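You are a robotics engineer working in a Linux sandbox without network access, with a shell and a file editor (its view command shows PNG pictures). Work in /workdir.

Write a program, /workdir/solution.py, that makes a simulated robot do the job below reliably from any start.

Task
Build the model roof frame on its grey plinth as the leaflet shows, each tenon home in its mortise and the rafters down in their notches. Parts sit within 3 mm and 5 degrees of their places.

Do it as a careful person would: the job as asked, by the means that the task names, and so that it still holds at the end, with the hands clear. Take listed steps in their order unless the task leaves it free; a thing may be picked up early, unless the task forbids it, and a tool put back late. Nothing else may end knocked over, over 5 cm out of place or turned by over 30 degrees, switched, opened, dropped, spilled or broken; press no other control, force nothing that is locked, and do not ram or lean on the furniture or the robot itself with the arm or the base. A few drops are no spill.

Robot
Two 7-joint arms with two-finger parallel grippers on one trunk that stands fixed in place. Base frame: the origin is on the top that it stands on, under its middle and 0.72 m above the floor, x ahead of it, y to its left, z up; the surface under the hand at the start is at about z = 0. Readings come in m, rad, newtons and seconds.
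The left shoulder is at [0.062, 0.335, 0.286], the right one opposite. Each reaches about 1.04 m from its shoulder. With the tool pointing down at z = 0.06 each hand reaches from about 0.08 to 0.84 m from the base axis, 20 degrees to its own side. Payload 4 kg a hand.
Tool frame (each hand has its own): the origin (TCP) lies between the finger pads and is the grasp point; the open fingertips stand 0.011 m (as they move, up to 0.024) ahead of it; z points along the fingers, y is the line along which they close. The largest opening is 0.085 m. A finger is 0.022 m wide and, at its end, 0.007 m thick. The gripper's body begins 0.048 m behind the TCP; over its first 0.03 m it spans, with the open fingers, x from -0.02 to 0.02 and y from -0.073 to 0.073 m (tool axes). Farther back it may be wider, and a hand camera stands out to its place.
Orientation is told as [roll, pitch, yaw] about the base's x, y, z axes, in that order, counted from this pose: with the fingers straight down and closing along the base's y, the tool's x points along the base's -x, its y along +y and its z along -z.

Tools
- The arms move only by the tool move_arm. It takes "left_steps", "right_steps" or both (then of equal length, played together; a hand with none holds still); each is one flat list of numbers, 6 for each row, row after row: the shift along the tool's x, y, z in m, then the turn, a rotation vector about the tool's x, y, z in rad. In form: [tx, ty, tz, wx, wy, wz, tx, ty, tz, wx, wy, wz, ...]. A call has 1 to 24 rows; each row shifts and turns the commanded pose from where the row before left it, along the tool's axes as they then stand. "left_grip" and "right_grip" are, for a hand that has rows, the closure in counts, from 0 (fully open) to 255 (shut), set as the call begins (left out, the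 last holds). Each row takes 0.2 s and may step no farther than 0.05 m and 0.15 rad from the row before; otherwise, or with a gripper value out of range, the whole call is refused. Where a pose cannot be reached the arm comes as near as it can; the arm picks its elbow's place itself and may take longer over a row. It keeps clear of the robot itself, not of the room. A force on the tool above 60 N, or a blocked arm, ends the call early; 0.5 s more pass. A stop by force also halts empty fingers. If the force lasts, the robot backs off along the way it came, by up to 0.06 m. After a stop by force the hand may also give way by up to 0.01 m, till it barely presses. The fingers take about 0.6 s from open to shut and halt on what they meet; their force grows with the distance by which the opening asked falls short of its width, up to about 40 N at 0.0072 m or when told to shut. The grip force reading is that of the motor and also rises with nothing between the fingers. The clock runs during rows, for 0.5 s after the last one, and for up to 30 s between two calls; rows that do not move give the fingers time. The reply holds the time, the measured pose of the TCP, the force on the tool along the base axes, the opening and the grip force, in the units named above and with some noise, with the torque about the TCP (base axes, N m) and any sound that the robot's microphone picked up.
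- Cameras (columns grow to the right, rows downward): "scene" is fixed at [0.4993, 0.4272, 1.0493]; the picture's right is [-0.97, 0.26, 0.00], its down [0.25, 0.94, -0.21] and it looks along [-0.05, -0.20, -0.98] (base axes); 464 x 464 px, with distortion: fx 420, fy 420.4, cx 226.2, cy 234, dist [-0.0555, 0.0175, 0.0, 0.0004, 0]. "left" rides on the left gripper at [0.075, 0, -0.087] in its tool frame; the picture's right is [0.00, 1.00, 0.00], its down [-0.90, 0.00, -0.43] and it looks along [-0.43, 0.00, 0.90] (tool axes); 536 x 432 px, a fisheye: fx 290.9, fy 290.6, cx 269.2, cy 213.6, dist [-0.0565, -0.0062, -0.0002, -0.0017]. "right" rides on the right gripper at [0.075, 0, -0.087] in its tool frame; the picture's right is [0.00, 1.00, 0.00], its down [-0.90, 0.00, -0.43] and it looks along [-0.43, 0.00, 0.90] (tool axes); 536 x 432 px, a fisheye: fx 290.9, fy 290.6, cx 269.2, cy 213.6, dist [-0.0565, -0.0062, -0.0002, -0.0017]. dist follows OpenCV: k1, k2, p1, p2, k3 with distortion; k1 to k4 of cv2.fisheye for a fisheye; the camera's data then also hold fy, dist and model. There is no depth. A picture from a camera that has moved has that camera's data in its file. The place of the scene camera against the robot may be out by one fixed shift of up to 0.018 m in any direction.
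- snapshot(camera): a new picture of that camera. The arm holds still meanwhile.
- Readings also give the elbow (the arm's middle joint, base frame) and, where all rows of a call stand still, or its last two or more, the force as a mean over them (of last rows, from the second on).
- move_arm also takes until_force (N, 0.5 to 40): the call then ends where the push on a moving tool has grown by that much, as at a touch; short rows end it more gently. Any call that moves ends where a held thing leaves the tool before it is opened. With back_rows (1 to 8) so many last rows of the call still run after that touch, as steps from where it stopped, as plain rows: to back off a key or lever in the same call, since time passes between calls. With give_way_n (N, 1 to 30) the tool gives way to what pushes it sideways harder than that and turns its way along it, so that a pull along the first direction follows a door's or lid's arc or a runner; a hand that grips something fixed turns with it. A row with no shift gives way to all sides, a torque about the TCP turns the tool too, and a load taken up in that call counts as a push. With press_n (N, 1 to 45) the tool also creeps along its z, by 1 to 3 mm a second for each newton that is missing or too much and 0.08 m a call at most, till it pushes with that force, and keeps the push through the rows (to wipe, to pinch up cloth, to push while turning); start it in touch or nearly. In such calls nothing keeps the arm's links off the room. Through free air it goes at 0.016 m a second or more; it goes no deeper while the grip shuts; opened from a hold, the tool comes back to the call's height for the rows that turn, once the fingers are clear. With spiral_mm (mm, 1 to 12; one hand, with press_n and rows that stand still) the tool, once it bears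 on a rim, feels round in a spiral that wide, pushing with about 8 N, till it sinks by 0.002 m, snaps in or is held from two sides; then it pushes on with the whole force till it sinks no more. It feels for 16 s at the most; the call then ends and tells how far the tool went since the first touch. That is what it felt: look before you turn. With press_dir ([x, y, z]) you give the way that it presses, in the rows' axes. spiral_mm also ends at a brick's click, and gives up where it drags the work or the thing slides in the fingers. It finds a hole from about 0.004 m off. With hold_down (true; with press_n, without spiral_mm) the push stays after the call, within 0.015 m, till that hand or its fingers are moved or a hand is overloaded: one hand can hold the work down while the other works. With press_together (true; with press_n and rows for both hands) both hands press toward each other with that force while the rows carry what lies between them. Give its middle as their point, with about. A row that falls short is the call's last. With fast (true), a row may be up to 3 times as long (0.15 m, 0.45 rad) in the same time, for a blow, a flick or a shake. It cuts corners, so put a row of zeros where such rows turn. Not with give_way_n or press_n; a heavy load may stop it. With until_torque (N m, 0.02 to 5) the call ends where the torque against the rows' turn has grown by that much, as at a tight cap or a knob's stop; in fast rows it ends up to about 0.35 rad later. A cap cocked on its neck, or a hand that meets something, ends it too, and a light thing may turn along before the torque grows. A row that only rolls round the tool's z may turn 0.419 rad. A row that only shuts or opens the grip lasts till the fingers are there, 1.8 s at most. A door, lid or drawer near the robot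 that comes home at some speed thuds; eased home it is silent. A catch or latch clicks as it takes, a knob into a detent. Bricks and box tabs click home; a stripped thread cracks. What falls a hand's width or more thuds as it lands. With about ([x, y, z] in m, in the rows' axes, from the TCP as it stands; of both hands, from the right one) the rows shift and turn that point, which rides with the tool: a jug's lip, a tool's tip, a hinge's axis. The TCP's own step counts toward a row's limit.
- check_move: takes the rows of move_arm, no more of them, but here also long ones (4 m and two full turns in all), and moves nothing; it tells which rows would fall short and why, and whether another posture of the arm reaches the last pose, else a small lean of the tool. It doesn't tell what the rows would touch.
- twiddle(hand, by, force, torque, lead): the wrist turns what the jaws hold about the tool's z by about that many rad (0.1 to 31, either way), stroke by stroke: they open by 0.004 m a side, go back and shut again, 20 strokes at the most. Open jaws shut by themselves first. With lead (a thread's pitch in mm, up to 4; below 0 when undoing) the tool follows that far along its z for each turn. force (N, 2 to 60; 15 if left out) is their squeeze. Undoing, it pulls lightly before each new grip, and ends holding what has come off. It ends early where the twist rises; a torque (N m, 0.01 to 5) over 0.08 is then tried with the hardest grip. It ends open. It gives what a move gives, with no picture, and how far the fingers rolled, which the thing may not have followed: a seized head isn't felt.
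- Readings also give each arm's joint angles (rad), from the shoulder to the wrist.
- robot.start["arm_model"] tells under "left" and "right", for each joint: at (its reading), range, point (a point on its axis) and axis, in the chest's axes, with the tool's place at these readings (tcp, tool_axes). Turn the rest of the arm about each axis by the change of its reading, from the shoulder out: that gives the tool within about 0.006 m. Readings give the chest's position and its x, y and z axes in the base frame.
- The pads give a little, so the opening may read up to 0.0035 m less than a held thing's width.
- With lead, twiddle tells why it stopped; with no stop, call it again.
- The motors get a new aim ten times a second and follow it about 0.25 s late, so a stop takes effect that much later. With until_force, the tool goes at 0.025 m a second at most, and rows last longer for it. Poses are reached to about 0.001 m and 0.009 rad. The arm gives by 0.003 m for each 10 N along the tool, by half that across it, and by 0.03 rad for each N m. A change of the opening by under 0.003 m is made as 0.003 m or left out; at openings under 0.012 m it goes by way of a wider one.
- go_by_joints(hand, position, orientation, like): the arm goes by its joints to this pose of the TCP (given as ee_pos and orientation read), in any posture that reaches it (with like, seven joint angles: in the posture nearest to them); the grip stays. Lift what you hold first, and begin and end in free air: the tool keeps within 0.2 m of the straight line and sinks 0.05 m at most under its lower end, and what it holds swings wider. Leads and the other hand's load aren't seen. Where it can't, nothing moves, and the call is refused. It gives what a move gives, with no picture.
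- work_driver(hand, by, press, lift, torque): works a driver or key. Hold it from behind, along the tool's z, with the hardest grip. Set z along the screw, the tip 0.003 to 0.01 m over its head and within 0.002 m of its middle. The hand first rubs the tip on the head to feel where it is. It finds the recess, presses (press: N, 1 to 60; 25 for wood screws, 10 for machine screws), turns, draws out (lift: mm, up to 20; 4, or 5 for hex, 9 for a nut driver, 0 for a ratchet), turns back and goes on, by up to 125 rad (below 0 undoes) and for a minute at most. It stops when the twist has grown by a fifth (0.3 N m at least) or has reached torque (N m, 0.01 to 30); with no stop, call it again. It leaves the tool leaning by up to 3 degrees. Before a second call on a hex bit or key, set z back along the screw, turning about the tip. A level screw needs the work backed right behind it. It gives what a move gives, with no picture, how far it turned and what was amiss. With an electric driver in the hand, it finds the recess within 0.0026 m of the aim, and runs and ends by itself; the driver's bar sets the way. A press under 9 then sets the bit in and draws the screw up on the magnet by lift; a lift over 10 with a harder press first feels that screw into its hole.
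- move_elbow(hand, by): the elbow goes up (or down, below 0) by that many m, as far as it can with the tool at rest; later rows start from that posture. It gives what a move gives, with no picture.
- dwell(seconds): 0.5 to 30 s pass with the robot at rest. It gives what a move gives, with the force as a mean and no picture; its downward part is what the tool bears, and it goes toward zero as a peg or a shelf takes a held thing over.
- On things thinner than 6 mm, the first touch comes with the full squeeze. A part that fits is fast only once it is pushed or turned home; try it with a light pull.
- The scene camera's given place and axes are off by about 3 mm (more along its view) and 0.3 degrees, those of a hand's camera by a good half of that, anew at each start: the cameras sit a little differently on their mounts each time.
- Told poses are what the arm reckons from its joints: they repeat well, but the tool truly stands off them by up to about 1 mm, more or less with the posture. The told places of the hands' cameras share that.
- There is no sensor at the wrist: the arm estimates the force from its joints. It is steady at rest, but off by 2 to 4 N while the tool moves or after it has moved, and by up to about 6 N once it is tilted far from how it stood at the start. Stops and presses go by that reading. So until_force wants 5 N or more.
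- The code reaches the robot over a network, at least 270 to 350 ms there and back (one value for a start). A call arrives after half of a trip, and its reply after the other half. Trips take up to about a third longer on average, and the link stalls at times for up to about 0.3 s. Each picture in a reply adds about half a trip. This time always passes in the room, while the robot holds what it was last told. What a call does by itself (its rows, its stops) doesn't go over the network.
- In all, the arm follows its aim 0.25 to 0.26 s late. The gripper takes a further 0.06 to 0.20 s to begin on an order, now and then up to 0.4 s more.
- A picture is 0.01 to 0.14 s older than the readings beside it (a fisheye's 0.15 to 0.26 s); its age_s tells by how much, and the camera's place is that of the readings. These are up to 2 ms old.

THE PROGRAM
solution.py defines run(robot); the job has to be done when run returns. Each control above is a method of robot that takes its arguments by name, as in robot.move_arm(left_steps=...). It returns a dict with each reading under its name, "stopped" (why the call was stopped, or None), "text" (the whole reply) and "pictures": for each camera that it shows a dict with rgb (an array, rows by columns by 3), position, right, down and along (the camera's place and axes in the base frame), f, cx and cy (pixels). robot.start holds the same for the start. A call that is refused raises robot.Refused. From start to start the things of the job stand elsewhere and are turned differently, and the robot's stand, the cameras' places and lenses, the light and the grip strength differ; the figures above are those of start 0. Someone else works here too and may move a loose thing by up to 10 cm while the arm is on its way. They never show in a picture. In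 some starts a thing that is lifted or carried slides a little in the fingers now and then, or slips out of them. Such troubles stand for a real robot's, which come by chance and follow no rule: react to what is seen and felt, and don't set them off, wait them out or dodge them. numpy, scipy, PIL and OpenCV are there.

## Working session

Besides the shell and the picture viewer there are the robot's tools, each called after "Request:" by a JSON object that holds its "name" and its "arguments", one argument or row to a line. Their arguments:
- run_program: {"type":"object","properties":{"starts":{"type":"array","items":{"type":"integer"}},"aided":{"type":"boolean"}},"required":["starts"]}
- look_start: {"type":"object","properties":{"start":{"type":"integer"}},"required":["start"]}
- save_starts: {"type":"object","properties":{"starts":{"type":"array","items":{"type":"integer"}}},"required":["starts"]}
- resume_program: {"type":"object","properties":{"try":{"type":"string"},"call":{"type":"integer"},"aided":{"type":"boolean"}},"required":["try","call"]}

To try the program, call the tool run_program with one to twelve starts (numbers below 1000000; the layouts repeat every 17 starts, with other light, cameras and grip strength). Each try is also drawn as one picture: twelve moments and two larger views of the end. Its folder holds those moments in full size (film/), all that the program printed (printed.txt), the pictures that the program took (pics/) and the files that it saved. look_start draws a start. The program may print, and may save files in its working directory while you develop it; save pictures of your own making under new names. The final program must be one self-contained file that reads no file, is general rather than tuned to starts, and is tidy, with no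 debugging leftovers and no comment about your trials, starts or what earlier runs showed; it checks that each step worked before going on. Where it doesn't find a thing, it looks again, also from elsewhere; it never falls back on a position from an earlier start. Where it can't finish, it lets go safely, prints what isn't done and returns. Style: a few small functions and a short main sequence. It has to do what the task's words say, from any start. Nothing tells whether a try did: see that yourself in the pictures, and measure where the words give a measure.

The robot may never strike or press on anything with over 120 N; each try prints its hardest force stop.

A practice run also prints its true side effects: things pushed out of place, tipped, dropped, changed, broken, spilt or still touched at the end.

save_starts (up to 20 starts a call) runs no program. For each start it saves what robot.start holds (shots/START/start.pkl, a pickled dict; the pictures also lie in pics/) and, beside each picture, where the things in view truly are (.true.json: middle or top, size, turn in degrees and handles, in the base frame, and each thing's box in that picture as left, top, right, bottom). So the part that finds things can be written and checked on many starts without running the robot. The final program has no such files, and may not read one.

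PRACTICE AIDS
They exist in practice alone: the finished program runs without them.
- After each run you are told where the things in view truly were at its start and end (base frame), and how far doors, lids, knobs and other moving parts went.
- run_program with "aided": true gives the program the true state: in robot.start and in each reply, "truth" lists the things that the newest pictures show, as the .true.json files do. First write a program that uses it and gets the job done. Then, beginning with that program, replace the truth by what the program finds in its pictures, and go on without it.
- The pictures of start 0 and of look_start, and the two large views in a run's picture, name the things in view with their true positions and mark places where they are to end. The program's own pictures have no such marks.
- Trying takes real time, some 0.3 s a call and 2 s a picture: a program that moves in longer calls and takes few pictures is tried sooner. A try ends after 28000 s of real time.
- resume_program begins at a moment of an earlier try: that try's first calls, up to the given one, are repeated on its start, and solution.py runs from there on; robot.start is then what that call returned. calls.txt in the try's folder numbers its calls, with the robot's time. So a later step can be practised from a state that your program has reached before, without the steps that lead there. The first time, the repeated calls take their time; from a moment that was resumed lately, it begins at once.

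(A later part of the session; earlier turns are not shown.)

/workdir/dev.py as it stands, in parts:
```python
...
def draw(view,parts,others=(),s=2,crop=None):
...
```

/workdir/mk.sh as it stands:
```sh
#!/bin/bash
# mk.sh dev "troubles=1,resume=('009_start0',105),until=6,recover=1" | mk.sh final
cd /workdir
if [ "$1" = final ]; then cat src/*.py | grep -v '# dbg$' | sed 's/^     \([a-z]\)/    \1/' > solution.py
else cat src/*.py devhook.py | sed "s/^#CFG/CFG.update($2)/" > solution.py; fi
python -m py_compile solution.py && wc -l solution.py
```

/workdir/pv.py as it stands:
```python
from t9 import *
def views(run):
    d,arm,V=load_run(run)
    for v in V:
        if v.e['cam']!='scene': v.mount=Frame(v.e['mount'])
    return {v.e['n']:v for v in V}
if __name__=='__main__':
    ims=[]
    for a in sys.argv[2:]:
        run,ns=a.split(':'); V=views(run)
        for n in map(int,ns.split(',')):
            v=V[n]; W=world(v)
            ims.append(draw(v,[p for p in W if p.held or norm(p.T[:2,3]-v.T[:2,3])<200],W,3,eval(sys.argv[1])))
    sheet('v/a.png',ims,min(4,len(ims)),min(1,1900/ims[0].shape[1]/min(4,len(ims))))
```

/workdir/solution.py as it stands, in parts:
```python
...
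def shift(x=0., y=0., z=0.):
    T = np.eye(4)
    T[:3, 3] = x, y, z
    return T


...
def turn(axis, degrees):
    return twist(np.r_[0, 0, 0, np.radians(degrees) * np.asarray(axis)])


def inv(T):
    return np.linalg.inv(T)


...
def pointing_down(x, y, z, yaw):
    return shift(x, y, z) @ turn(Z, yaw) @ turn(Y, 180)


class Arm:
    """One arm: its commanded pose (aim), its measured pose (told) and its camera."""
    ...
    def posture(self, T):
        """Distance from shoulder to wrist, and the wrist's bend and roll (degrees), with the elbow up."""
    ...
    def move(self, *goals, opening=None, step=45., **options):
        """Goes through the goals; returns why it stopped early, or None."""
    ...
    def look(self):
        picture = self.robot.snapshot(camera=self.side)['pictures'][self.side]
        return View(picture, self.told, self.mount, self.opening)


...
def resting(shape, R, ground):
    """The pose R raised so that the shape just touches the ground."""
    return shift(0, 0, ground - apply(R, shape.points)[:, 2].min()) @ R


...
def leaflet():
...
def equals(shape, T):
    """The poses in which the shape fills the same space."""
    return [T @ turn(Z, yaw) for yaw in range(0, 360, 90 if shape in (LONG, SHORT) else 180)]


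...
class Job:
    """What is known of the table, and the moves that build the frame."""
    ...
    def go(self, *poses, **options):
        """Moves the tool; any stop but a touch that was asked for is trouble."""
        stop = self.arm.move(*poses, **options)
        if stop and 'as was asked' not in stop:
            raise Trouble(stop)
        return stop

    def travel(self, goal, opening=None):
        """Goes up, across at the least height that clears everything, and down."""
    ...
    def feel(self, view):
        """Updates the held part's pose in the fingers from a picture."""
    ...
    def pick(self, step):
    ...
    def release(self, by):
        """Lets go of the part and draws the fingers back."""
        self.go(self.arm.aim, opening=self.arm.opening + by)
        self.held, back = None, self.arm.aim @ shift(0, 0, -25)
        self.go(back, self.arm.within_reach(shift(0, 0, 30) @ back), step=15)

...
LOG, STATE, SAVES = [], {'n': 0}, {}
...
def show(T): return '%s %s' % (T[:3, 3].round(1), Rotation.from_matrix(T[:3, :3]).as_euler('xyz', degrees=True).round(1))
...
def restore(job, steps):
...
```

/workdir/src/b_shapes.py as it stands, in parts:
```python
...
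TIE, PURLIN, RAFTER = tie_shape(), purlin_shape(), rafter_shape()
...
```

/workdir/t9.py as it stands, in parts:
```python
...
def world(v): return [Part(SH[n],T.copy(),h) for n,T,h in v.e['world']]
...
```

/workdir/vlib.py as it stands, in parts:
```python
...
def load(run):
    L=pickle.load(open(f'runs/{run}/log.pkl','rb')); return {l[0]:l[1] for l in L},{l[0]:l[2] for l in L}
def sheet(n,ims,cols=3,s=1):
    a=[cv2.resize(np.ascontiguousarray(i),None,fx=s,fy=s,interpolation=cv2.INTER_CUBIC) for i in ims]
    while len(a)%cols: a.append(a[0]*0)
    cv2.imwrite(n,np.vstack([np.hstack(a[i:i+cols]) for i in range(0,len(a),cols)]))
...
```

View /workdir/start0/pics/000_scene.png

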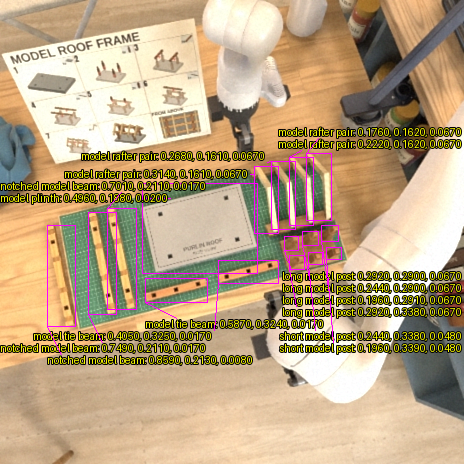

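```bash
cd /workdir && cat runs/009_start4/debug.txt | cut -c1-220 | head -150; ls v shots 2>/dev/null | head -80
```

```text
  seated long post 0.20 [ 0.75  0.23  0.77 -0.08 -0.53 -0.02]
survey 15 0 r(303,156,68,t0) r(164,162,68,t1) r(210,160,67,t0) r(257,158,68,t0) l(289,334,68,t0) l(286,286,67,t1) l(190,291,68,t0) l(238,288,68,t0) n(703,239,19,t1) n(741,187,19,t1) n(887,149,10,t1) t(588,327,18,t0) t(42
STEP 0 long post call 15 clock 27.6 real 43
  pick [286.8 286.1  67.7] [ 0.   0.6 -2.6] cost 2.0 [ 3.1 -0.  30.2] [  0. -10. 180.] 18 12
  hover 0.73 82 [-0.47 -0.25  0.05 -0.04 -0.19 -0.28]
  gripped 18.1 [-0.15  0.25  0.08  0.15 -0.05 -0.04] [-1.1  0.   0.1]
    feel 2 [0.78 0.76 0.78] [ 0.07 -0.21  1.06  0.03 -0.58 -0.04]
  destination 0.0 [574.6 225.9  78.2] [ 0.  -0.1 -2.8] hold [ 3.2  0.2 29.2] [  -0.   -10.5 -180. ]
    24 [ 0.98  0.52 14.64] F [-1.   0.6 -0.2] err [ 0.42 -0.05 -0.22] view [-0.08 -0.3  -0.34] 0.94
    26 [ 0.46  0.16 -4.93] F [-0.7 -1.3  0.4] err [ 0.13 -0.24  0.4 ] view [ 0.12 -0.18 -0.55] 0.95
    28 [  0.3    0.09 -10.46] F [-1.4  0.2  2.8] err [-0.05  0.05 -1.42] view [ 0.02 -0.49  0.07] 0.97
  seated long post 0.84 [-0.01 -0.01 -0.72  0.12  0.22  0.16]
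STEP 1 long post call 31 clock 59.0 real 91
  pick [289.4 334.2  68.2] [ 0.4  0.1 -2.4] cost 2.0 [ 3.1 -0.  30.2] [  0. -10. 180.] 18 12
  hover 0.78 82 [ 0.04 -0.44  0.11 -0.5  -0.04 -0.28]
  gripped 18.1 [ 0.    0.39 -0.09  0.17 -0.15  0.28] [-0.3 -0.4  0.8]
    feel 2 [0.97 0.97 0.89] [ 0.23 -0.54  0.12 -0.69 -0.25  0.06]
  destination 0.0 [569.1 116.1  78.1] [ 0.  -0.1 -2.8] hold [ 3.3  0.5 30. ] [  0.7 -10.1 179.9]
    40 [-0.79 -0.37 13.12] F [ 0.  -0.3 -0.1] err [-0.02 -0.12  0.63] view [-0.54  0.55  0.08] 0.97
    42 [ 0.17 -0.1  -5.43] F [-0.8 -0.5  0.5] err [0.15 0.27 0.7 ] view [-0.16  0.05 -0.11] 0.94
    44 [  0.16  -0.58 -10.49] F [-1.9 -0.4  5.4] err [ 0.01  0.64 -1.78] view [-0.16  0.16  0.18] 0.95
  seated long post 0.92 [-0.1  -0.53 -0.95  0.2   1.18 -0.18]
STEP 2 long post call 47 clock 81.2 real 134
  pick [238.9 288.4  68.2] [-0.   0.4 -2.8] cost 4.0 [ 6.2 -0.  29.4] [  0. -20. 180.] 18 12
  hover 0.74 89 [-0.21  0.14  0.1   0.05  0.    0.21]
  gripped 18.1 [-0.1  -0.09 -0.05  0.23  0.24  0.08] [-0.8  0.2 -0.3]
  destination 0.0 [404.8 234.4  77.9] [ 0.  -0.1 -2.8] hold [ 6.4  0.5 29.2] [  0.5 -20.4 179.8]
    56 [-0.62  0.99 14.55] F [-0.6  0.2  0.1] err [-0.37 -0.31 -0.13] view [-0.41 -0.3  -0.06] 1.00
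    58 [-0.56  0.21 -4.41] F [-0.7  0.7 -0.2] err [-0.37 -0.07 -0.05] view [-0.52 -0.34  0.22] 0.98
    60 [ -0.42   0.06 -10.22] F [-1.3  0.   4.6] err [-0.98  0.11 -1.34] view [-0.54 -0.39  0.06] 1.00
  seated long post 0.88 [-0.6   0.1  -0.23  0.1  -0.2  -0.7 ]
STEP 3 long post call 63 clock 103.1 real 174
  pick [190.7 291.1  68.1] [ 0.1  0.2 -3.1] cost 6.0 [ 9.  -0.  28.1] [  0. -30. 180.] 18 12
  hover 0.84 90 [ 0.72 -0.28  0.01 -0.08 -0.2   0.17]
  gripped 18.1 [ 0.3  -0.88  0.31 -0.04 -0.03 -0.  ] [1.2 0.3 0.1]
    feel 2 [0.93 0.85 0.93] [ 1.41 -0.38 -0.44 -0.28 -0.74  0.09]
  destination 0.0 [399.3 124.5  77.8] [ 0.  -0.1 -2.8] hold [10.3  0.4 28.2] [  0.3 -30.7 179.9]
    feel 2 [0.96 0.95 0.96] [ 0.41 -0.01  0.82 -0.02 -0.52  0.01]
    72 [-0.2   0.58 14.98] F [-0.5  0.2  0.7] err [-0.08  0.04 -0.12] view [-1.09 -0.42  0.69] 0.97
    74 [-0.84 -0.73 -4.58] F [0.  0.1 0.1] err [-0.24  0.11  0.22] view [-0.95  0.02  0.71] 1.00
    76 [-0.58 -0.01 -9.9 ] F [-1.2  1.1  4.4] err [-1.01  0.02 -1.68] view [-1.15 -0.04  0.7 ] 1.00
  seated long post 0.85 [-0.51  0.1  -0.04  0.14  0.17 -0.52]
STEP 4 tie beam call 79 clock 126.3 real 219
  pick [588.  327.5  18.8] [ 0.2 -0.3  3.5] cost -0.1 [ 0. -0. 19.] [  0.  -0. 180.] 18 12
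  hover 0.96 102 [-0.52 -0.24 -0.21 -0.    0.3   0.02]
  gripped 18.1 [ 0.17  0.38 -0.07 -0.25 -0.15  0.18] [0.1 0.8 0.3]
  destination 0.0 [571.8 171.  110.6] [-0.1 -0.  87.2] hold [-0.1  0.1 18.9] [  -0.     0.3 -179.8]
  mouths [ 0.34 -0.62  0.37  0.12]
    92 [-1.12  0.83 14.23 -0.82  0.08 14.18] F [ 0.7  0.1 -0.6] err [ 0.19 -0.21  0.07] view [-0.12 -0.32 -0.22] 1.00
    94 [-0.1   0.15 -4.88 -0.12 -0.85  2.52] F [-1.3 -0.1 -0.6] err [-0.3   0.02  0.09] view [ 0.29 -0.48 -0.19] 1.00
    96 [-0.08  0.71 -5.8  -0.41 -0.04 -4.62] F [-1.3  0.5 -0.2] err [-0.03 -0.29  0.01] view [ 0.22 -0.18 -0.29] 1.00
    98 [  0.37  -0.06 -30.54   0.16  -0.81 -30.82] F [-2.6 -0.1  5.3] err [-0.23  0.22 -2.49] view [ 0.24 -0.11 -0.28] 1.00
  seated tie beam 0.94 [-0.73 -0.44 -0.17 -0.3   0.31  0.17]
STEP 5 tie beam call 101 clock 159.3 real 292
  pick [421.1 371.4  10.5] [ 89.8  -0.1 177.4] cost 2.0 [-0.  29.5 -0. ] [-90.   0.   0.] 16 12
  hover 0.96 64 [ 0.04 -0.01  0.   -0.   -0.15 -0.12]
  gripped 16.0 [-0.12  0.14 -0.16 -0.33 -0.11  0.07] [0.4 0.3 0.5]
  destination 0.6 [451.  326.8  20.9] [40.   0.  -2.5] hold [ 0.2 29.3  0.2] [-89.9   0.3  -0.4]
  down [-0.   -0.27  0.7  -0.2  -0.04  0.09] [-1.8 -0.6  3.9]
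  lies [451.6 332.4  18.9] [-0.5 -0.1 -2.6]
STEP 5 tie beam call 118 clock 192.8 real 347
  pick [451.6 332.4  18.9] [-0.5 -0.1 -2.6] cost -0.1 [ 0. -0. 19.] [  0.  -0. 180.] 18 12
  hover 0.98 102 [-0.45 -0.31 -0.1  -0.01  0.19 -0.2 ]
  gripped 18.1 [ 0.02  0.47 -0.27  0.15 -0.21  0.27] [-0.5 -0.2  1.4]
  destination 0.0 [402.  179.4 110.3] [  0.1   0.  -92.8] hold [ 0.2  0.2 18.7] [   0.     0.4 -179.8]
  elbow 27.797804297426637 [-22.  30. -54. 106.  28.  59.  49.]
  elbow 8.697804297426615 [-10.  24. -35. 106.  16.  55.  61.] [ 0.06 -0.16 -0.14 -0.03 -0.01 -0.08]
  mouths [-0.07  0.04  0.04  0.25]
    132 [-0.52 -0.68 13.99  0.06 -0.89 13.79] F [-1.1  0.6  1. ] err [ 0.48 -0.    0.22] view [-0.01  0.21 -0.14] 1.00
    134 [-0.14 -0.53 -4.5  -0.3  -0.94  2.24] F [0.  0.3 0.2] err [ 0.25 -0.28 -0.26] view [0.01 0.75 0.42] 1.00
    136 [ 0.29  0.55 -5.23  0.34  0.33 -3.56] F [ 0.5  0.2 -0.3] err [-0.16  0.03 -0.49] view [0.17 0.35 0.31] 1.00
    138 [ -0.22   0.45 -30.78  -0.11   0.24 -30.72] F [-0.4  0.5  6.2] err [ 0.4   0.49 -2.6 ] view [-0.25  0.05  0.51] 0.99
  seated tie beam 0.95 [-0.11 -0.22  0.02  0.15 -0.09 -0.04]
STEP 6 notched beam call 141 clock 230.9 real 430
  pick [703.8 239.7  19. ] [-0.6 -0.  90.1] cost 2.9 [ 0. -0. 19.] [  0.  -0. 180.] 18 5
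  hover 0.88 191 [-0.59 -0.62  0.13  0.08  0.08 -0.11]
  gripped 18.1 [-0.77  0.07 -0.36  0.02  0.22  0.16] [-0.3 -0.1  0.8]
  destination 0.0 [484.1 120.3 126.4] [ 0.  -0.1 -2.8] hold [ 0.4  0.4 18.8] [   0.1   -0.2 -179.9]
  mouths [-0.11  0.24  0.57 -0.58]
    155 [-0.23 -0.45 13.43 -0.91  0.48 13.93] F [-0.6 -0.7  0. ] err [0.01 0.21 0.26] view [-0.44 -0.01 -0.08] 1.00
    157 [ 0.12  0.14 -5.14 -0.72 -0.38  1.94] F [ 1.1 -0.1 -0.4] err [-0.23  0.32  0.43] view [ 0.03 -0.32 -0.21] 0.99
    159 [ 0.51  0.27 -6.04 -0.19 -0.3  -4.43] F [0.4 1.  0.2] err [ 0.23 -0.09 -0.09] view [-0.31 -0.18 -0.07] 1.00
    161 [  0.67   0.12 -14.24  -0.02  -0.42 -14.77] F [-0.6  0.   5.7] err [ 0.26  0.42 -2.47] view [-0.16 -0.4  -0.04] 1.00
  seated notched beam 0.92 [ 0.75 -0.34  0.4  -0.08 -0.05 -0.31]
STEP 7 notched beam call 164 clock 269.6 real 504
  pick [741.4 187.7  19.1] [-0.6 -0.  87.2] cost -0.1 [-0.  0. 19.] [ 0. -0.  0.] 18 12
  hover 0.93 198 [-0.07  0.53 -0.44  0.03 -0.14 -0.07]
  gripped 18.1 [ 0.15 -0.47 -0.16  0.04 -0.29  0.11] [-0.4  0.9  0.5]
  destination 0.0 [489.6 230.1 126.5] [ -0.    0.1 177.2] hold [ 0.1 -0.3 18.7] [0.1 0.4 0.1]
  mouths [-0.09  0.19  0.45 -0.19]
    177 [ 0.78  0.41 13.51  0.24  0.23 14.73] F [-0.5 -0.7  0.6] err [ 0.38 -0.17 -0.  ] view [-0.1  -0.05 -0.1 ] 1.00
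    179 [ 0.34 -0.19 -4.2  -0.34 -0.27  2.91] F [ 0.5 -0.1  0. ] err [-0.06  0.38 -0.44] view [ 0.35 -0.37  0.21] 0.99
    181 [ 0.5  -0.59 -6.61 -0.06 -0.55 -4.21] F [ 0.8  0.9 -0.1] err [0.1  0.32 0.22] view [ 0.21 -0.26  0.03] 1.00
    183 [  0.06  -0.3  -14.56  -0.48   0.02 -15.08] F [-0.3  0.2  5. ] err [ 0.06 -0.01 -2.29] view [ 0.09 -0.15  0.13] 0.99
  seated notched beam 0.89 [-0.04  0.07  0.32  0.01 -0.09 -0.17]
STEP 8 short post call 186 clock 304.4 real 579
  pick [241.9 336.6  49.1] [ 0.6  0.9 -1.7] cost 4.0 [ 6.2 -0.  27.9] [  0. -20. 180.] 18 12
  hover 0.78 75 [-0.6  -0.4  -0.21 -0.47  0.48 -0.62]
  gripped 18.1 [-0.26  0.25 -0.03 -0.   -0.1   0.05] [ 0.   0.7 -0.2]
    feel 16 [0.73 0.73 0.65] [ 0.18 -0.39  0.2  -0.23 -0.2   0.05]
  destination 0.0 [571.7 171.  145.6] [ 0.  -0.1 -2.8] hold [ 6.5  0.4 27.5] [  0.2 -20.1 179.9]
  mouths [ 0.44 -0.73]
    feel 16 [0.68 0.68 0.59] [-0.02 -0.05  0.04 -0.05  0.    0.01]
    195 [-1.01 -0.29 15.59] F [ 0.3 -0.4  0.7] err [-0.5   0.41 -0.53] view [-0.38  0.5  -0.42] 0.92
    feel 16 [0.68 0.6  0.66] [-3.62  0.01 -1.06 -0.01  6.03  0.01]
    197 [-4.73  0.15 -6.12] F [-0.5  0.2 -0.1] err [-0.3   0.13  0.46] view [-0.53  0.25 -0.78] 0.95
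    feel 16 [0.74 0.74 0.66] [-0.06  0.    0.01  0.    0.03  0.01]
    199 [-0.82 -0.31 -9.21] F [-1.2 -0.1  6.3] err [-1.77  0.14 -4.45] view [-0.4   0.16  0.15] 0.87
    feel 16 [0.73 0.73 0.66] [-0.    0.06  0.03  0.02  0.03  0.  ]
    201 [-0.9  -0.28 -9.17] F [-0.8  0.3  5.1] err [-1.47  0.14 -3.53] view [-0.65  0.18  0.19] 0.88
    feel 16 [0.74 0.74 0.67] [-0.03 -0.04  0.01 -0.03  0.04  0.02]
    203 [-0.41 -0.28 -9.19] F [-1.5  0.5  5. ] err [-1.53  0.1  -3.57] view [-0.33  0.09  0.14] 0.88
  seated short post 0.75 [ 0.76 -1.06  1.57 -0.08 -0.87  0.11]
STEP 9 short post call 206 clock 334.1 real 645
  pick [193.3 339.1  49.3] [ 0.1  0.6 -3.8] cost 6.0 [ 9.  -0.  26.6] [  0. -30. 180.] 18 12
  hover 0.74 77 [ 0.27 -0.42  0.58  0.02  0.08  0.3 ]
  gripped 18.1 [-0.22  0.28  0.21 -0.41 -0.35 -0.07] [ 0.5 -0.8  1. ]
  destination 0.0 [401.9 179.4 145.3] [ 0.  -0.1 -2.8] hold [ 9.3  0.3 26.5] [  -0.1  -29.7 -179.8]
  mouths [-0.22  0.11]
    215 [-0.87  0.33 14.07] F [ 0.6  0.8 -0.3] err [-0.2   0.1   0.17] view [-0.93 -0.35  0.36] 1.00
    feel 16 [0.69 0.69 0.6 ] [ 0.01  0.03  0.01  0.07  0.08 -0.04]
    217 [-0.44 -0.03 -5.31] F [-0.5  0.1  0.7] err [ 0.08 -0.24  0.69] view [-0.88 -0.12  0.18] 1.00
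    219 [ -0.5   -0.04 -11.3 ] F [-1.2 -0.7  6.3] err [-1.26 -0.06 -1.43] view [-0.34 -0.17  0.13] 1.00
  seated short post 0.77 [-0.16  0.12  0.02  0.    0.89  0.34]
STEP 10 notched beam call 222 clock 357.4 real 689
  pick [887.9 149.9  10.2] [ 0.6 -0.1 68.6] cost 32.2 [-38.2   8.2  21.3] [-21.7 -14.    5.5] 23 12
  hover 0.82 286 [-0.63 -0.2   1.15 -0.61 -0.1  -0.13]
  gripped 18.5 [ 0.68 -0.45  0.46  0.15 -0.03  0.17] [-0.2 -0.1  4.6]
    feel 16 [0.52 0.52 0.51] [ 0.64  0.27  0.29  0.05 -0.09  0.4 ]
  destination 0.0 [486.8 175.2 176.5] [ -0.    0.1 177.2] hold [-38.2   0.3  22.9] [  0.1 -15.1  -0.4]
    feel 16 [0.66 0.66 0.56] [-0.11  0.    0.2   0.07  0.31  0.43]
    feel 16 [0.74 0.74 0.69] [ 0.01 -0.16  0.12  0.11  0.05  0.29]
  mouths [-0.27  0.12  1.1  -1.12]
    feel 16 [0.75 0.75 0.67] [-0.    0.04  0.11  0.22  0.16 -0.02]
    235 [ 0.1  -0.48 13.84 -1.27  1.31 13.67] F [-1.8 -0.9 -0.3] err [ 0.26 -0.11  0.53] view [-0.48  0.17 -0.39] 1.00
    feel 2 [0.84 0.57 0.84] [-0.83  0.01 -0.18  0.27  2.88 -0.37]
    237 [-1.23  0.2   0.42 -2.61 -0.44 -0.91] F [-0.9  0.1  0.5] err [-0.19  0.12  0.28] view [-0.41  0.05 -0.13] 1.00
    239 [ 0.85  0.62 -3.79 -0.65  0.47  2.7 ] F [-0.2  0.2 -0.4] err [ 0.43 -0.32  0.12] view [-0.29  0.09 -0.61] 1.00
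    feel 2 [0.86 0.73 0.86] [ 0.87 -0.07 -0.1  -0.09 -2.14 -0.4 ]
    241 [ 2.5   0.76 -9.61  0.86 -1.08 -0.62] F [-1.9 -0.2  3.3] err [ 0.22  0.06 -1.27] view [-0.54  0.23 -0.39] 0.74
    243 [ 1.17  1.13 -6.89 -0.22  0.64 -5.26] F [-0.7 -0.4  0.4] err [-0.31 -0.16  0.44] view [-0.31 -0.05 -0.29] 0.95
    245 [  0.75   0.23 -12.24  -0.62   0.15 -13.22] F [0.  0.9 9.1] err [-0.9  -0.1  -3.89] view [-0.09 -0.09 -0.43] 0.00
Trouble: the plinth is not where it was
STEP 10 notched beam call 245 clock 399.8 real 789
aborted
shots:
0
1
10
11
12
13
14
15
16
2
3
4
5
6
7
8
9

v:
a.png
b.png
c.png
```

```bash
cd /workdir && python -c "
import json,glob
f=sorted(glob.glob('shots/0/pics/*scene.true.json')+glob.glob('shots/0/*scene*.true.json'))
print(f)
d=json.load(open(f[0]))
t=d if isinstance(d,list) else d.get('things',d)
for x in t: print({k:v for k,v in x.items() if k not in ('box',)})
" | cut -c1-260; cat vlib.py | head -60
```

```text
['shots/0/pics/000_scene.true.json']
{'name': 'model plinth', 'centre': [0.496, 0.188, 0.02], 'size': [0.256, 0.168, 0.022], 'yaw': 180.0, 'tilt': 0, 'foot_top_z': [0.009, 0.031]}
{'name': 'long model post', 'centre': [0.292, 0.29, 0.067], 'size': [0.018, 0.018, 0.111], 'yaw': 180.0, 'tilt': 0, 'foot_top_z': [0.011, 0.122]}
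{'name': 'long model post', 'centre': [0.244, 0.29, 0.067], 'size': [0.018, 0.018, 0.111], 'yaw': 180.0, 'tilt': 0, 'foot_top_z': [0.011, 0.122]}
{'name': 'long model post', 'centre': [0.196, 0.291, 0.067], 'size': [0.018, 0.018, 0.111], 'yaw': 180.0, 'tilt': 0, 'foot_top_z': [0.011, 0.122]}
{'name': 'long model post', 'centre': [0.292, 0.338, 0.067], 'size': [0.018, 0.018, 0.111], 'yaw': 180.0, 'tilt': 0, 'foot_top_z': [0.011, 0.122]}
{'name': 'model tie beam', 'centre': [0.587, 0.324, 0.017], 'size': [0.018, 0.15, 0.016], 'yaw': -90.0, 'tilt': 0, 'foot_top_z': [0.009, 0.025]}
{'name': 'short model post', 'centre': [0.244, 0.338, 0.048], 'size': [0.018, 0.018, 0.076], 'yaw': 180.0, 'tilt': 0, 'foot_top_z': [0.01, 0.086]}
{'name': 'model tie beam', 'centre': [0.405, 0.325, 0.017], 'size': [0.018, 0.15, 0.016], 'yaw': -90.0, 'tilt': 0, 'foot_top_z': [0.009, 0.025]}
{'name': 'short model post', 'centre': [0.196, 0.339, 0.048], 'size': [0.018, 0.018, 0.076], 'yaw': 180.0, 'tilt': 0, 'foot_top_z': [0.01, 0.086]}
{'name': 'notched model beam', 'centre': [0.701, 0.211, 0.017], 'size': [0.256, 0.018, 0.016], 'yaw': -90.0, 'tilt': 0, 'foot_top_z': [0.009, 0.025]}
{'name': 'notched model beam', 'centre': [0.749, 0.211, 0.017], 'size': [0.256, 0.018, 0.016], 'yaw': -90.0, 'tilt': 0, 'foot_top_z': [0.009, 0.025]}
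{'name': 'notched model beam', 'centre': [0.859, 0.213, 0.008], 'size': [0.256, 0.018, 0.016], 'yaw': 91.0, 'tilt': 0, 'foot_top_z': [0.0, 0.016]}
{'name': 'model rafter pair', 'centre': [0.314, 0.161, 0.067], 'size': [0.012, 0.176, 0.112], 'yaw': 180.0, 'tilt': 0, 'foot_top_z': [0.011, 0.123]}
{'name': 'model rafter pair', 'centre': [0.268, 0.161, 0.067], 'size': [0.012, 0.176, 0.112], 'yaw': 180.0, 'tilt': 0, 'foot_top_z': [0.011, 0.123]}
{'name': 'model rafter pair', 'centre': [0.222, 0.162, 0.067], 'size': [0.012, 0.176, 0.112], 'yaw': 180.0, 'tilt': 0, 'foot_top_z': [0.011, 0.123]}
{'name': 'model rafter pair', 'centre': [0.176, 0.162, 0.067], 'size': [0.012, 0.176, 0.112], 'yaw': 180.0, 'tilt': 0, 'foot_top_z': [0.011, 0.123]}
import numpy as np, cv2, pickle
from scipy.spatial.transform import Rotation as Rot
def axes(c): return np.array([c['right'],c['down'],c['along']])
def proj(c,P):
    q=(np.asarray(P,float)-c['position'])@axes(c).T
    k=c['dist']
    if c['model']=='fisheye':
        r=np.hypot(q[...,0],q[...,1])+1e-12; t=np.arctan2(r,q[...,2]); t2=t*t
        s=t*(1+t2*(k[0]+t2*(k[1]+t2*(k[2]+t2*k[3]))))/r
        x,y=q[...,0]*s,q[...,1]*s
    else:
        a,b=q[...,0]/q[...,2],q[...,1]/q[...,2]; r2=a*a+b*b; g=1+r2*(k[0]+r2*(k[1]+r2*k[4]))
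        x=a*g+2*k[2]*a*b+k[3]*(r2+2*a*a); y=b*g+k[2]*(r2+2*b*b)+2*k[3]*a*b
    return np.stack([x*c['f']+c['cx'],y*c['fy']+c['cy']],-1)
def rect(c,o,u,v,w,h,res):
    a,b=np.meshgrid(np.arange(-w/2,w/2,res),np.arange(-h/2,h/2,res))
    P=np.array(o)+a[...,None]*np.array(u)+b[...,None]*np.array(v)
    uv=proj(c,P).astype(np.float32)
    return cv2.remap(np.ascontiguousarray(c['rgb'][...,::-1]),uv[...,0],uv[...,1],cv2.INTER_CUBIC)
def grid(im,res,step=.01):
    h,w=im.shape[:2]; im=im.copy()
    for i in range(-30,31):
        x=int(round(w/2+i*step/res)); y=int(round(h/2+i*step/res))
        col=(255,0,0) if i==0 else (255,255,255)
        if 0<=x<w: im[::4,x]=col
        if 0<=y<h: im[y,::4]=col
    return im
def load(run):
    L=pickle.load(open(f'runs/{run}/log.pkl','rb')); return {l[0]:l[1] for l in L},{l[0]:l[2] for l in L}
def sheet(n,ims,cols=3,s=1):
    a=[cv2.resize(np.ascontiguousarray(i),None,fx=s,fy=s,interpolation=cv2.INTER_CUBIC) for i in ims]
    while len(a)%cols: a.append(a[0]*0)
    cv2.imwrite(n,np.vstack([np.hstack(a[i:i+cols]) for i in range(0,len(a),cols)]))
def tool(r,s='left'): return np.array(r[s+'_ee_pos']),Rot.from_euler('xyz',r[s+'_orientation']).as_matrix()@np.diag([-1.,1,-1])
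```

```bash
cd /workdir && python - <<'E'
from pv import *
V=views('009_start4')
ims=[]
for n in sorted(V)[1:7]:
    v=V[n]; W=world(V[17]) if 17 in V else None
    print(n, v.told[:3,3])
print(sorted(V))
k=sorted(V)[7]; W=world(V[k])
for n in sorted(V)[1:7]:
    v=V[n]; v.mount=V[k].mount
    ims.append(draw(v,[p for p in W if p.shape is RAFTER],W,2))
sheet('v/a.png',[ims[0],ims[5]],2,1)
E
```

```text
5 [281.7 218.7 200.1]
7 [496.  218.2 199.8]
9 [684.6 189.7 178.6]
11 [665.  180.3 178.8]
13 [465.5 210.1 198.7]
15 [318.7 256.5 208.7]
[2, 5, 7, 9, 11, 13, 15, 17, 22, 24, 26, 28, 31, 33, 38, 40, 42, 44, 47, 49, 54, 56, 58, 60, 63, 65, 70, 72, 74, 76, 79, 81, 86, 88, 90, 92, 94, 96, 98, 101, 103, 108, 111, 116, 118, 120, 125, 127, 130, 132, 134, 136, 138, 141, 144, 149, 151, 153, 155, 157, 159, 161, 164, 166, 171, 173, 175, 177, 179, 181, 183, 186, 188, 193, 195, 197, 199, 201, 203, 206, 208, 213, 215, 217, 219, 222, 224, 229, 231, 233, 235, 237, 239, 241, 243, 245]
```

View /workdir/v/a.png

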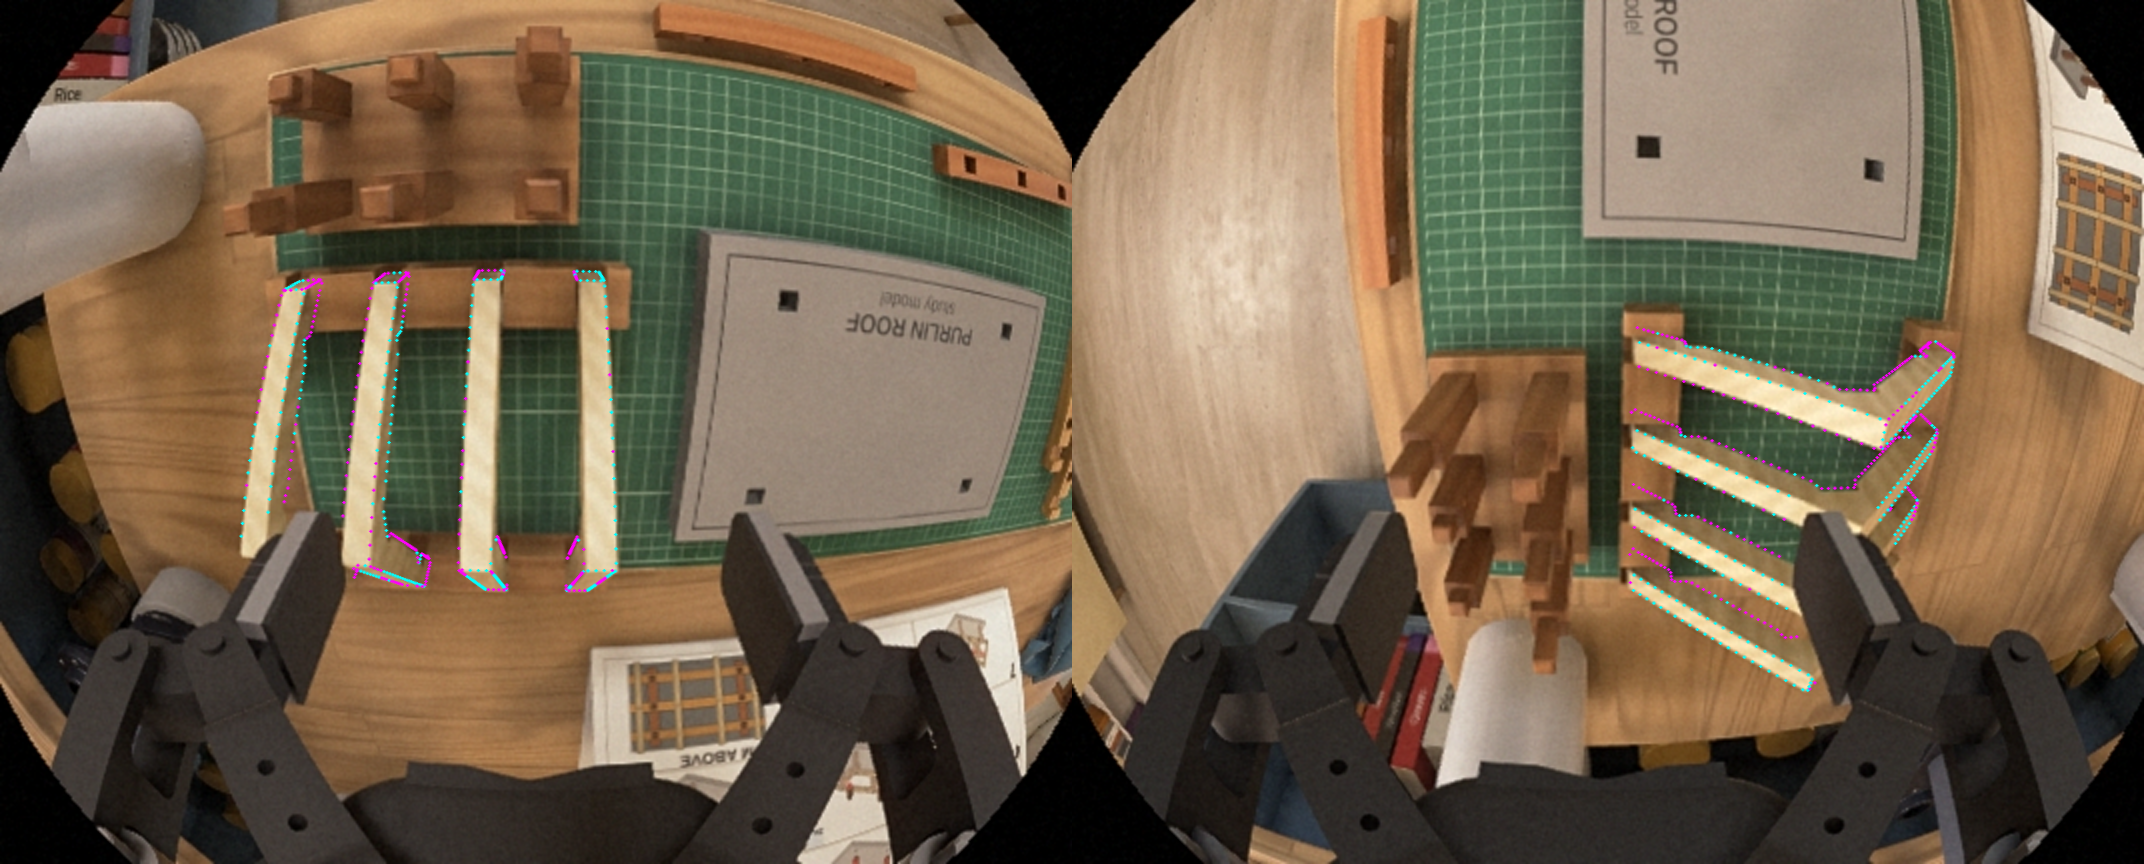

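```bash
cd /workdir && cat > x1.py <<'E'

def _run(robot):
    job, steps = Job(robot), leaflet()
    restore(job, steps)
    right = Arm(robot, 'right')
    for step, zz in ((steps[-1], 190), (steps[6], 190), (steps[8], 190)):
        job.pick(step)
        back = job.arm.aim
        job.feel(job.arm.look())
        T = shift(470, 110, zz) @ (turn(Z, 0))
        hold = inv(job.held.T)
        goal = min([t @ hold for t in equals(step.shape, T)], key=lambda P: abs(job.arm.posture(P)[2]))
        job.travel(goal)
        job.feel(job.arm.look())
        print('held', show(job.arm.told @ job.held.T))
        for dx, dy, dz in ((0, -135, 10), (-50, -110, 0), (50, -110, 0)):
            R = np.eye(4); R[:3, :3] = np.array([[1, 0, 0], [0, 0, -1], [0, 1, 0]]).T
            cam = shift(470 + dx, 110 + dy, zz + dz) @ R
            right.move(cam @ inv(right.mount.T))
            print('right', show(right.told), show(cam @ inv(right.mount.T)))
            robot.snapshot(camera='right')
            LOG[-1]['left'] = job.arm.told.copy()
        right.move(shift(0, -80, 40) @ right.aim)
        job.travel(back)
        job.go(shift(0, 0, -24) @ back, until_force=8)
        job.release(9)
E
./mk.sh dev "resume=('009_start4',15)" && cat x1.py >> solution.py
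```

```text
1246 solution.py
```

Request:
{"name": "resume_program", "arguments": {
  "try": "009_start4",
  "call": 15,
  "aided": true
}}

```text
start 4: the program ran to its end; ended at 118 s after 49 calls; force stops 0; side effects: roof king0 is still touched; picture: runs/010_start4/film.png
truly, at the start (base frame, m): model plinth middle [0.487, 0.175, 0.02], turned 177.0 degrees; long model post middle [0.287, 0.286, 0.067], turned 177.0 degrees; long model post middle [0.239, 0.288, 0.067], turned 177.0 degrees; long model post middle [0.191, 0.291, 0.067], turned 177.0 degrees; long model post middle [0.289, 0.334, 0.067], turned 177.0 degrees; model tie beam middle [0.587, 0.327, 0.017], turned -86.0 degrees; short model post middle [0.241, 0.336, 0.048], turned 177.0 degrees; model tie beam middle [0.421, 0.371, 0.009], turned -93.0 degrees; short model post middle [0.193, 0.339, 0.048], turned 177.0 degrees; notched model beam middle [0.703, 0.24, 0.017], turned 90.0 degrees; notched model beam middle [0.74, 0.188, 0.017], turned -93.0 degrees; notched model beam middle [0.887, 0.15, 0.008], turned 68.0 degrees; model rafter pair middle [0.303, 0.156, 0.067], turned 177.0 degrees; model rafter pair middle [0.257, 0.158, 0.067], turned 177.0 degrees; model rafter pair middle [0.212, 0.161, 0.067], turned 177.0 degrees; model rafter pair middle [0.166, 0.163, 0.067], turned 177.0 degrees
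truly, at the end (base frame, m): model plinth middle [0.487, 0.175, 0.02], turned 177.0 degrees; long model post middle [0.287, 0.286, 0.067], turned 177.0 degrees; long model post middle [0.239, 0.288, 0.067], turned 177.0 degrees; long model post middle [0.191, 0.291, 0.067], turned 177.0 degrees; long model post middle [0.289, 0.334, 0.067], turned 177.0 degrees; model tie beam middle [0.587, 0.327, 0.017], turned -86.0 degrees; short model post middle [0.451, 0.125, 0.189], turned 97.0 degrees; model tie beam middle [0.421, 0.371, 0.009], turned -93.0 degrees; short model post middle [0.193, 0.339, 0.048], turned 177.0 degrees; notched model beam middle [0.703, 0.24, 0.017], turned 90.0 degrees; notched model beam middle [0.74, 0.188, 0.017], turned -93.0 degrees; notched model beam middle [0.887, 0.15, 0.008], turned 68.0 degrees; model rafter pair middle [0.304, 0.157, 0.067], turned 177.0 degrees; model rafter pair middle [0.257, 0.158, 0.067], turned 177.0 degrees; model rafter pair middle [0.212, 0.161, 0.067], turned 177.0 degrees; model rafter pair middle [0.166, 0.163, 0.067], turned 177.0 degrees

real 155 cpu 4 calls 64 pics 14
```

```bash
cd /workdir && cat runs/010_start4/debug.txt | cut -c1-250; python - <<'E'
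from t9 import *
d=pickle.load(open('runs/010_start4/log.pkl','rb'))
ims=[e['pic']['rgb'][...,::-1] for e in d['log'] if e['cam']=='right']
print(len(ims))
sheet('v/a.png',ims,3,1.2)
E
```

```text
  pick [303.6 156.1  68.1] [-0.1  0.1 87.3] cost 0.0 [-0.  0. 63.] [ 0. -0.  0.] 12 12
  hover 0.92 98 [ 0.1  -0.6  -0.34 -0.34  0.02 -0.24]
  gripped 12.0 [ 0.36  0.7   0.22  0.17 -0.01 -0.31] [0.1 0.4 0.9]
    feel 2 [0.91 0.88 0.91] [ 1.4  -0.03 -0.1  -0.12 -0.65  0.06]
held [469.6 110.4 189.9] [  -0.2    0.8 -179.9]
  !! 25 49.0 ['the right forearm leant on something, up to 43 N', 'hardest press of base, trunk or arm so far: 41 N', 'stops so far: 1', 'stopped in row 18 (right hand): the arm was blocked (forearm on something outside); the commanded pose is now th
right [ 440.4 -190.1  303.8] [  22.5  -68.1 -123.4] [470.4  86.2 170.1] [  0.4 -64.5 -90.3]
  !! 27 50.9 ['the right forearm leant on something, up to 43 N', 'hardest press of base, trunk or arm so far: 41 N', 'stops so far: 2', 'stopped in row 2 (right hand): the arm was blocked (forearm on something outside); the commanded pose is now the
right [ 441.7 -177.5  298.5] [  23.8  -68.2 -124.5] [420.4 111.2 160.1] [  0.4 -64.5 -90.3]
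  !! 29 53.0 ['the right forearm leant on something, up to 44 N', 'hardest press of base, trunk or arm so far: 41 N', 'stops so far: 3', 'stopped in row 3 (right hand): the arm was blocked; the commanded pose is now the measured one'] [ 15.  25. -21.
right [ 439.1 -166.9  298.7] [  43.1  -61.4 -144.7] [520.4 111.2 160.1] [  0.4 -64.5 -90.3]
  pick [703.8 239.7  19. ] [-0.6 -0.  90.1] cost 2.9 [ 0. -0. 19.] [  0.  -0. 180.] 18 5
  hover 0.89 198 [-0.1   0.14 -0.62  0.13  0.1  -0.05]
  gripped 18.1 [-0.27  0.12  0.69 -0.05  0.08  0.15] [-0.6  0.3  2.2]
held [469.7 110.3 190.1] [-0.  -0.2 -0. ]
  !! 46 85.7 ['the right upper arm leant on something, up to 53 N', 'hardest press of base, trunk or arm so far: 52 N', 'stops so far: 4', 'stopped in row 7 (right hand): the arm was blocked (upper arm on something outside); the commanded pose is now
right [ 443.  -211.6  330. ] [  67.3  -30.4 -175.3] [470.4  86.2 170.1] [  0.4 -64.5 -90.3]
  !! 48 88.2 ['the right upper arm leant on something, up to 61 N', 'hardest press of base, trunk or arm so far: 60 N', 'stops so far: 5', 'stopped in row 2 (right hand): the arm was blocked (upper arm on something outside); the commanded pose is now
right [ 443.4 -200.5  331. ] [  67.9  -32.9 -175.1] [420.4 111.2 160.1] [  0.4 -64.5 -90.3]
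  !! 50 90.8 ['the right upper arm leant on something, up to 54 N', 'hardest press of base, trunk or arm so far: 60 N', 'stops so far: 6', 'stopped in row 2 (right hand): the arm was blocked (upper arm on something outside); the commanded pose is now
right [ 445.2 -198.1  339.7] [  70.3  -29.  -177.9] [520.4 111.2 160.1] [  0.4 -64.5 -90.3]
  pick [241.9 336.6  49.1] [ 0.6  0.9 -1.7] cost 10.0 [ 0.  13.8 25.6] [  0. -50. -90.] 18 12
  hover 0.67 69 [-0.81  1.44  0.54  0.23 -0.53 -1.24]
  gripped 18.1 [ 0.17 -0.63  0.42 -0.08 -0.07 -0.26] [-1.1  0.5  2.6]
    feel 16 [0.8  0.74 0.73] [ 0.2  -0.22 -0.5   0.02  1.07 -0.09]
  !! 64 118.3 ['left hand out of reach, approached as far as the arm can: row 15 (row 15: joint 6 at its end (1 is at the shoulder); short by 0.025 m and 0.122 rad)', 'hardest press of base, trunk or arm so far: 60 N', 'stops so far: 6'] [  4.  63. -
Traceback (most recent call last):
  File "solution.py", line 1238, in run
    try: _run(spy)
         ~~~~^^^^^
  File "solution.py", line 1259, in _run
    job.travel(goal)
    ~~~~~~~~~~^^^^^^
  File "solution.py", line 863, in travel
    return self.go(A, *map(arm.within_reach, arm.between(A, B)), goal, opening=opening)
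           ~~~~~~~^^^^^^^^^^^^^^^^^^^^^^^^^^^^^^^^^^^^^^^^^^^^^^^^^^^^^^^^^^^^^^^^^^^^^
  File "solution.py", line 852, in go
    raise Trouble(stop)
<run_path>.Trouble: out of reach

6
```

View /workdir/v/a.png

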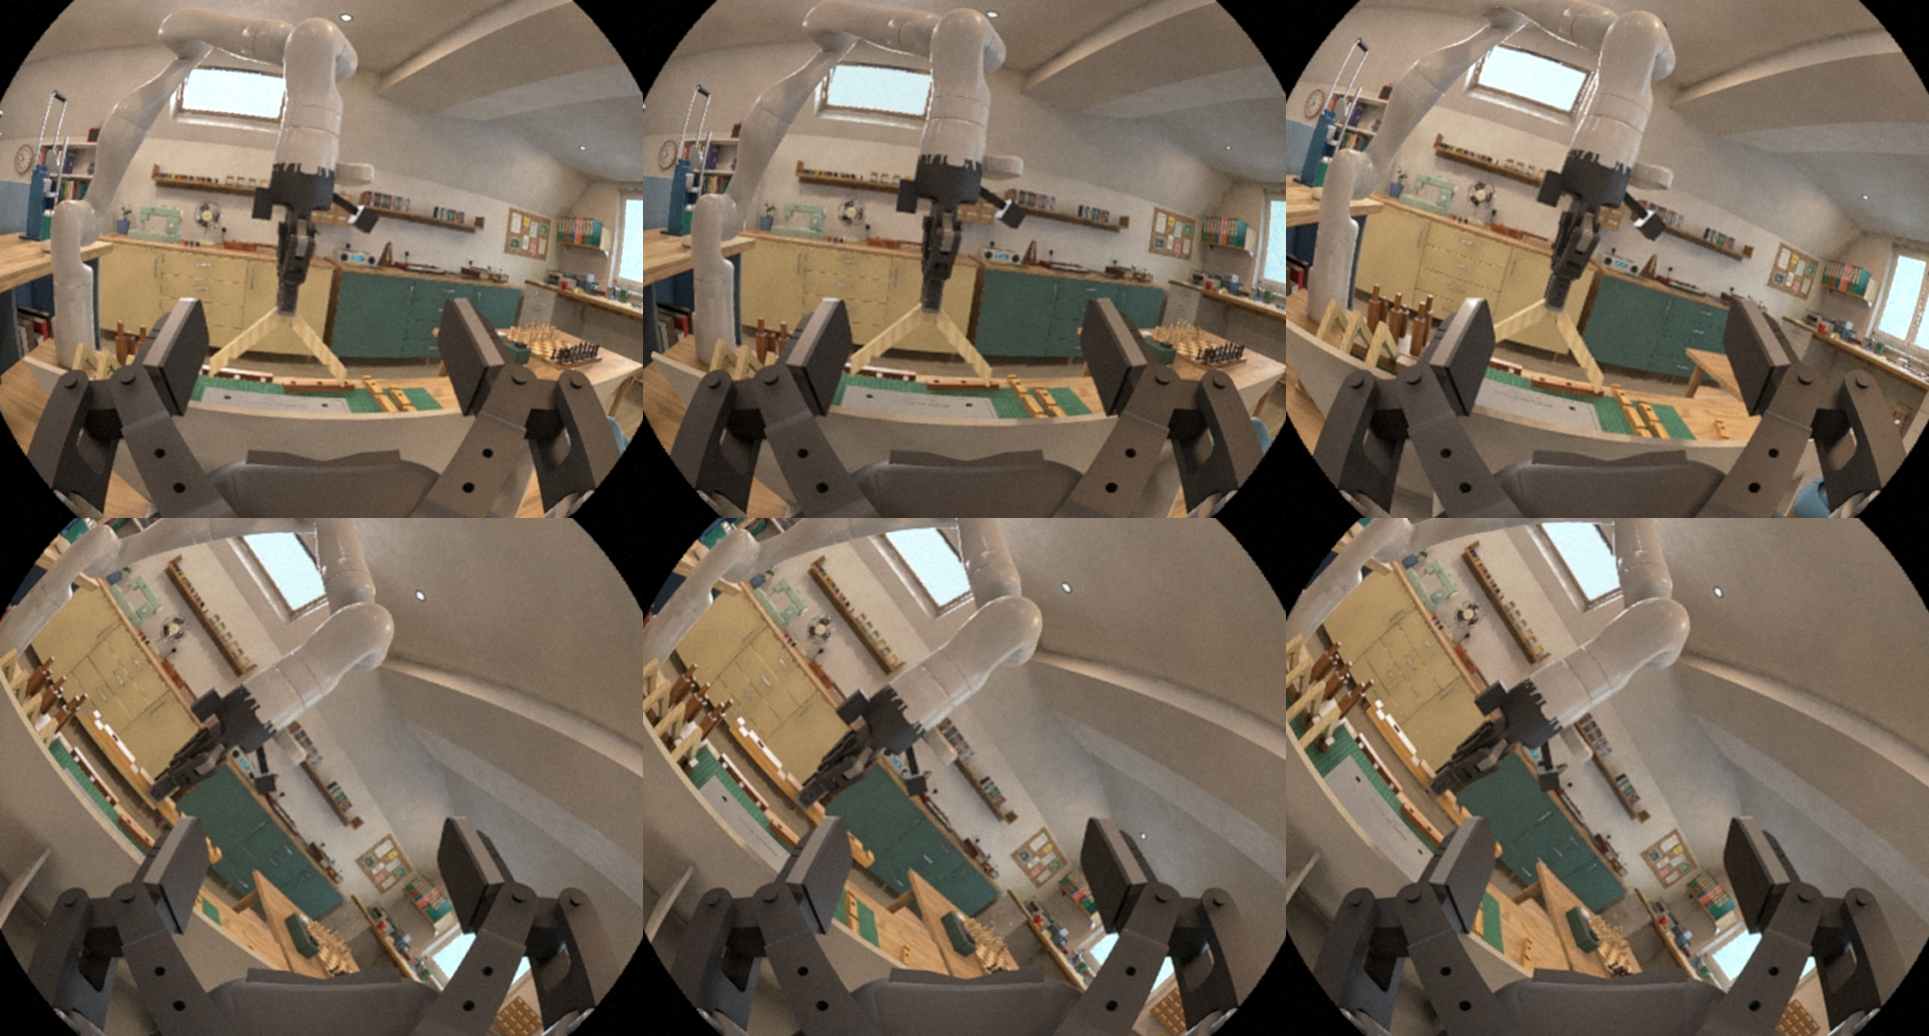

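```bash
cd /workdir
cat > x1.py <<'E'

def _run(robot):
    job, steps = Job(robot), leaflet()
    restore(job, steps)
    for step, spot, roll in ((steps[-1], (490, 150), 25), (steps[6], (490, 240), 55)):
        job.pick(step)
        job.feel(job.arm.look())
        hold = inv(job.held.T)
        T = shift(*spot, 0) @ resting(step.shape, turn(X, roll), 32.5)
        goal = min([t @ hold for t in equals(step.shape, T)], key=lambda P: abs(job.arm.posture(P)[2]))
        job.travel(shift(0, 0, 15) @ goal)
        job.go(goal, until_force=8)
        job.go(job.arm.aim, opening=60)
        job.held = None
        job.go(job.arm.aim @ shift(0, 0, -60), opening=85)
        for x, y, z, yaw in ((490, 90, 95, -90), (440, 100, 80, -90), (540, 100, 80, -90), (490, 160, 80, -90), (490, 60, 80, -90), (440, 190, 80, -90), (540, 190, 80, -90)):
            job.go(pointing_down(x, y, z, yaw))
            job.arm.look()
E
./mk.sh dev "resume=('009_start4',15)" && cat x1.py >> solution.py
```

```text
1246 solution.py
```

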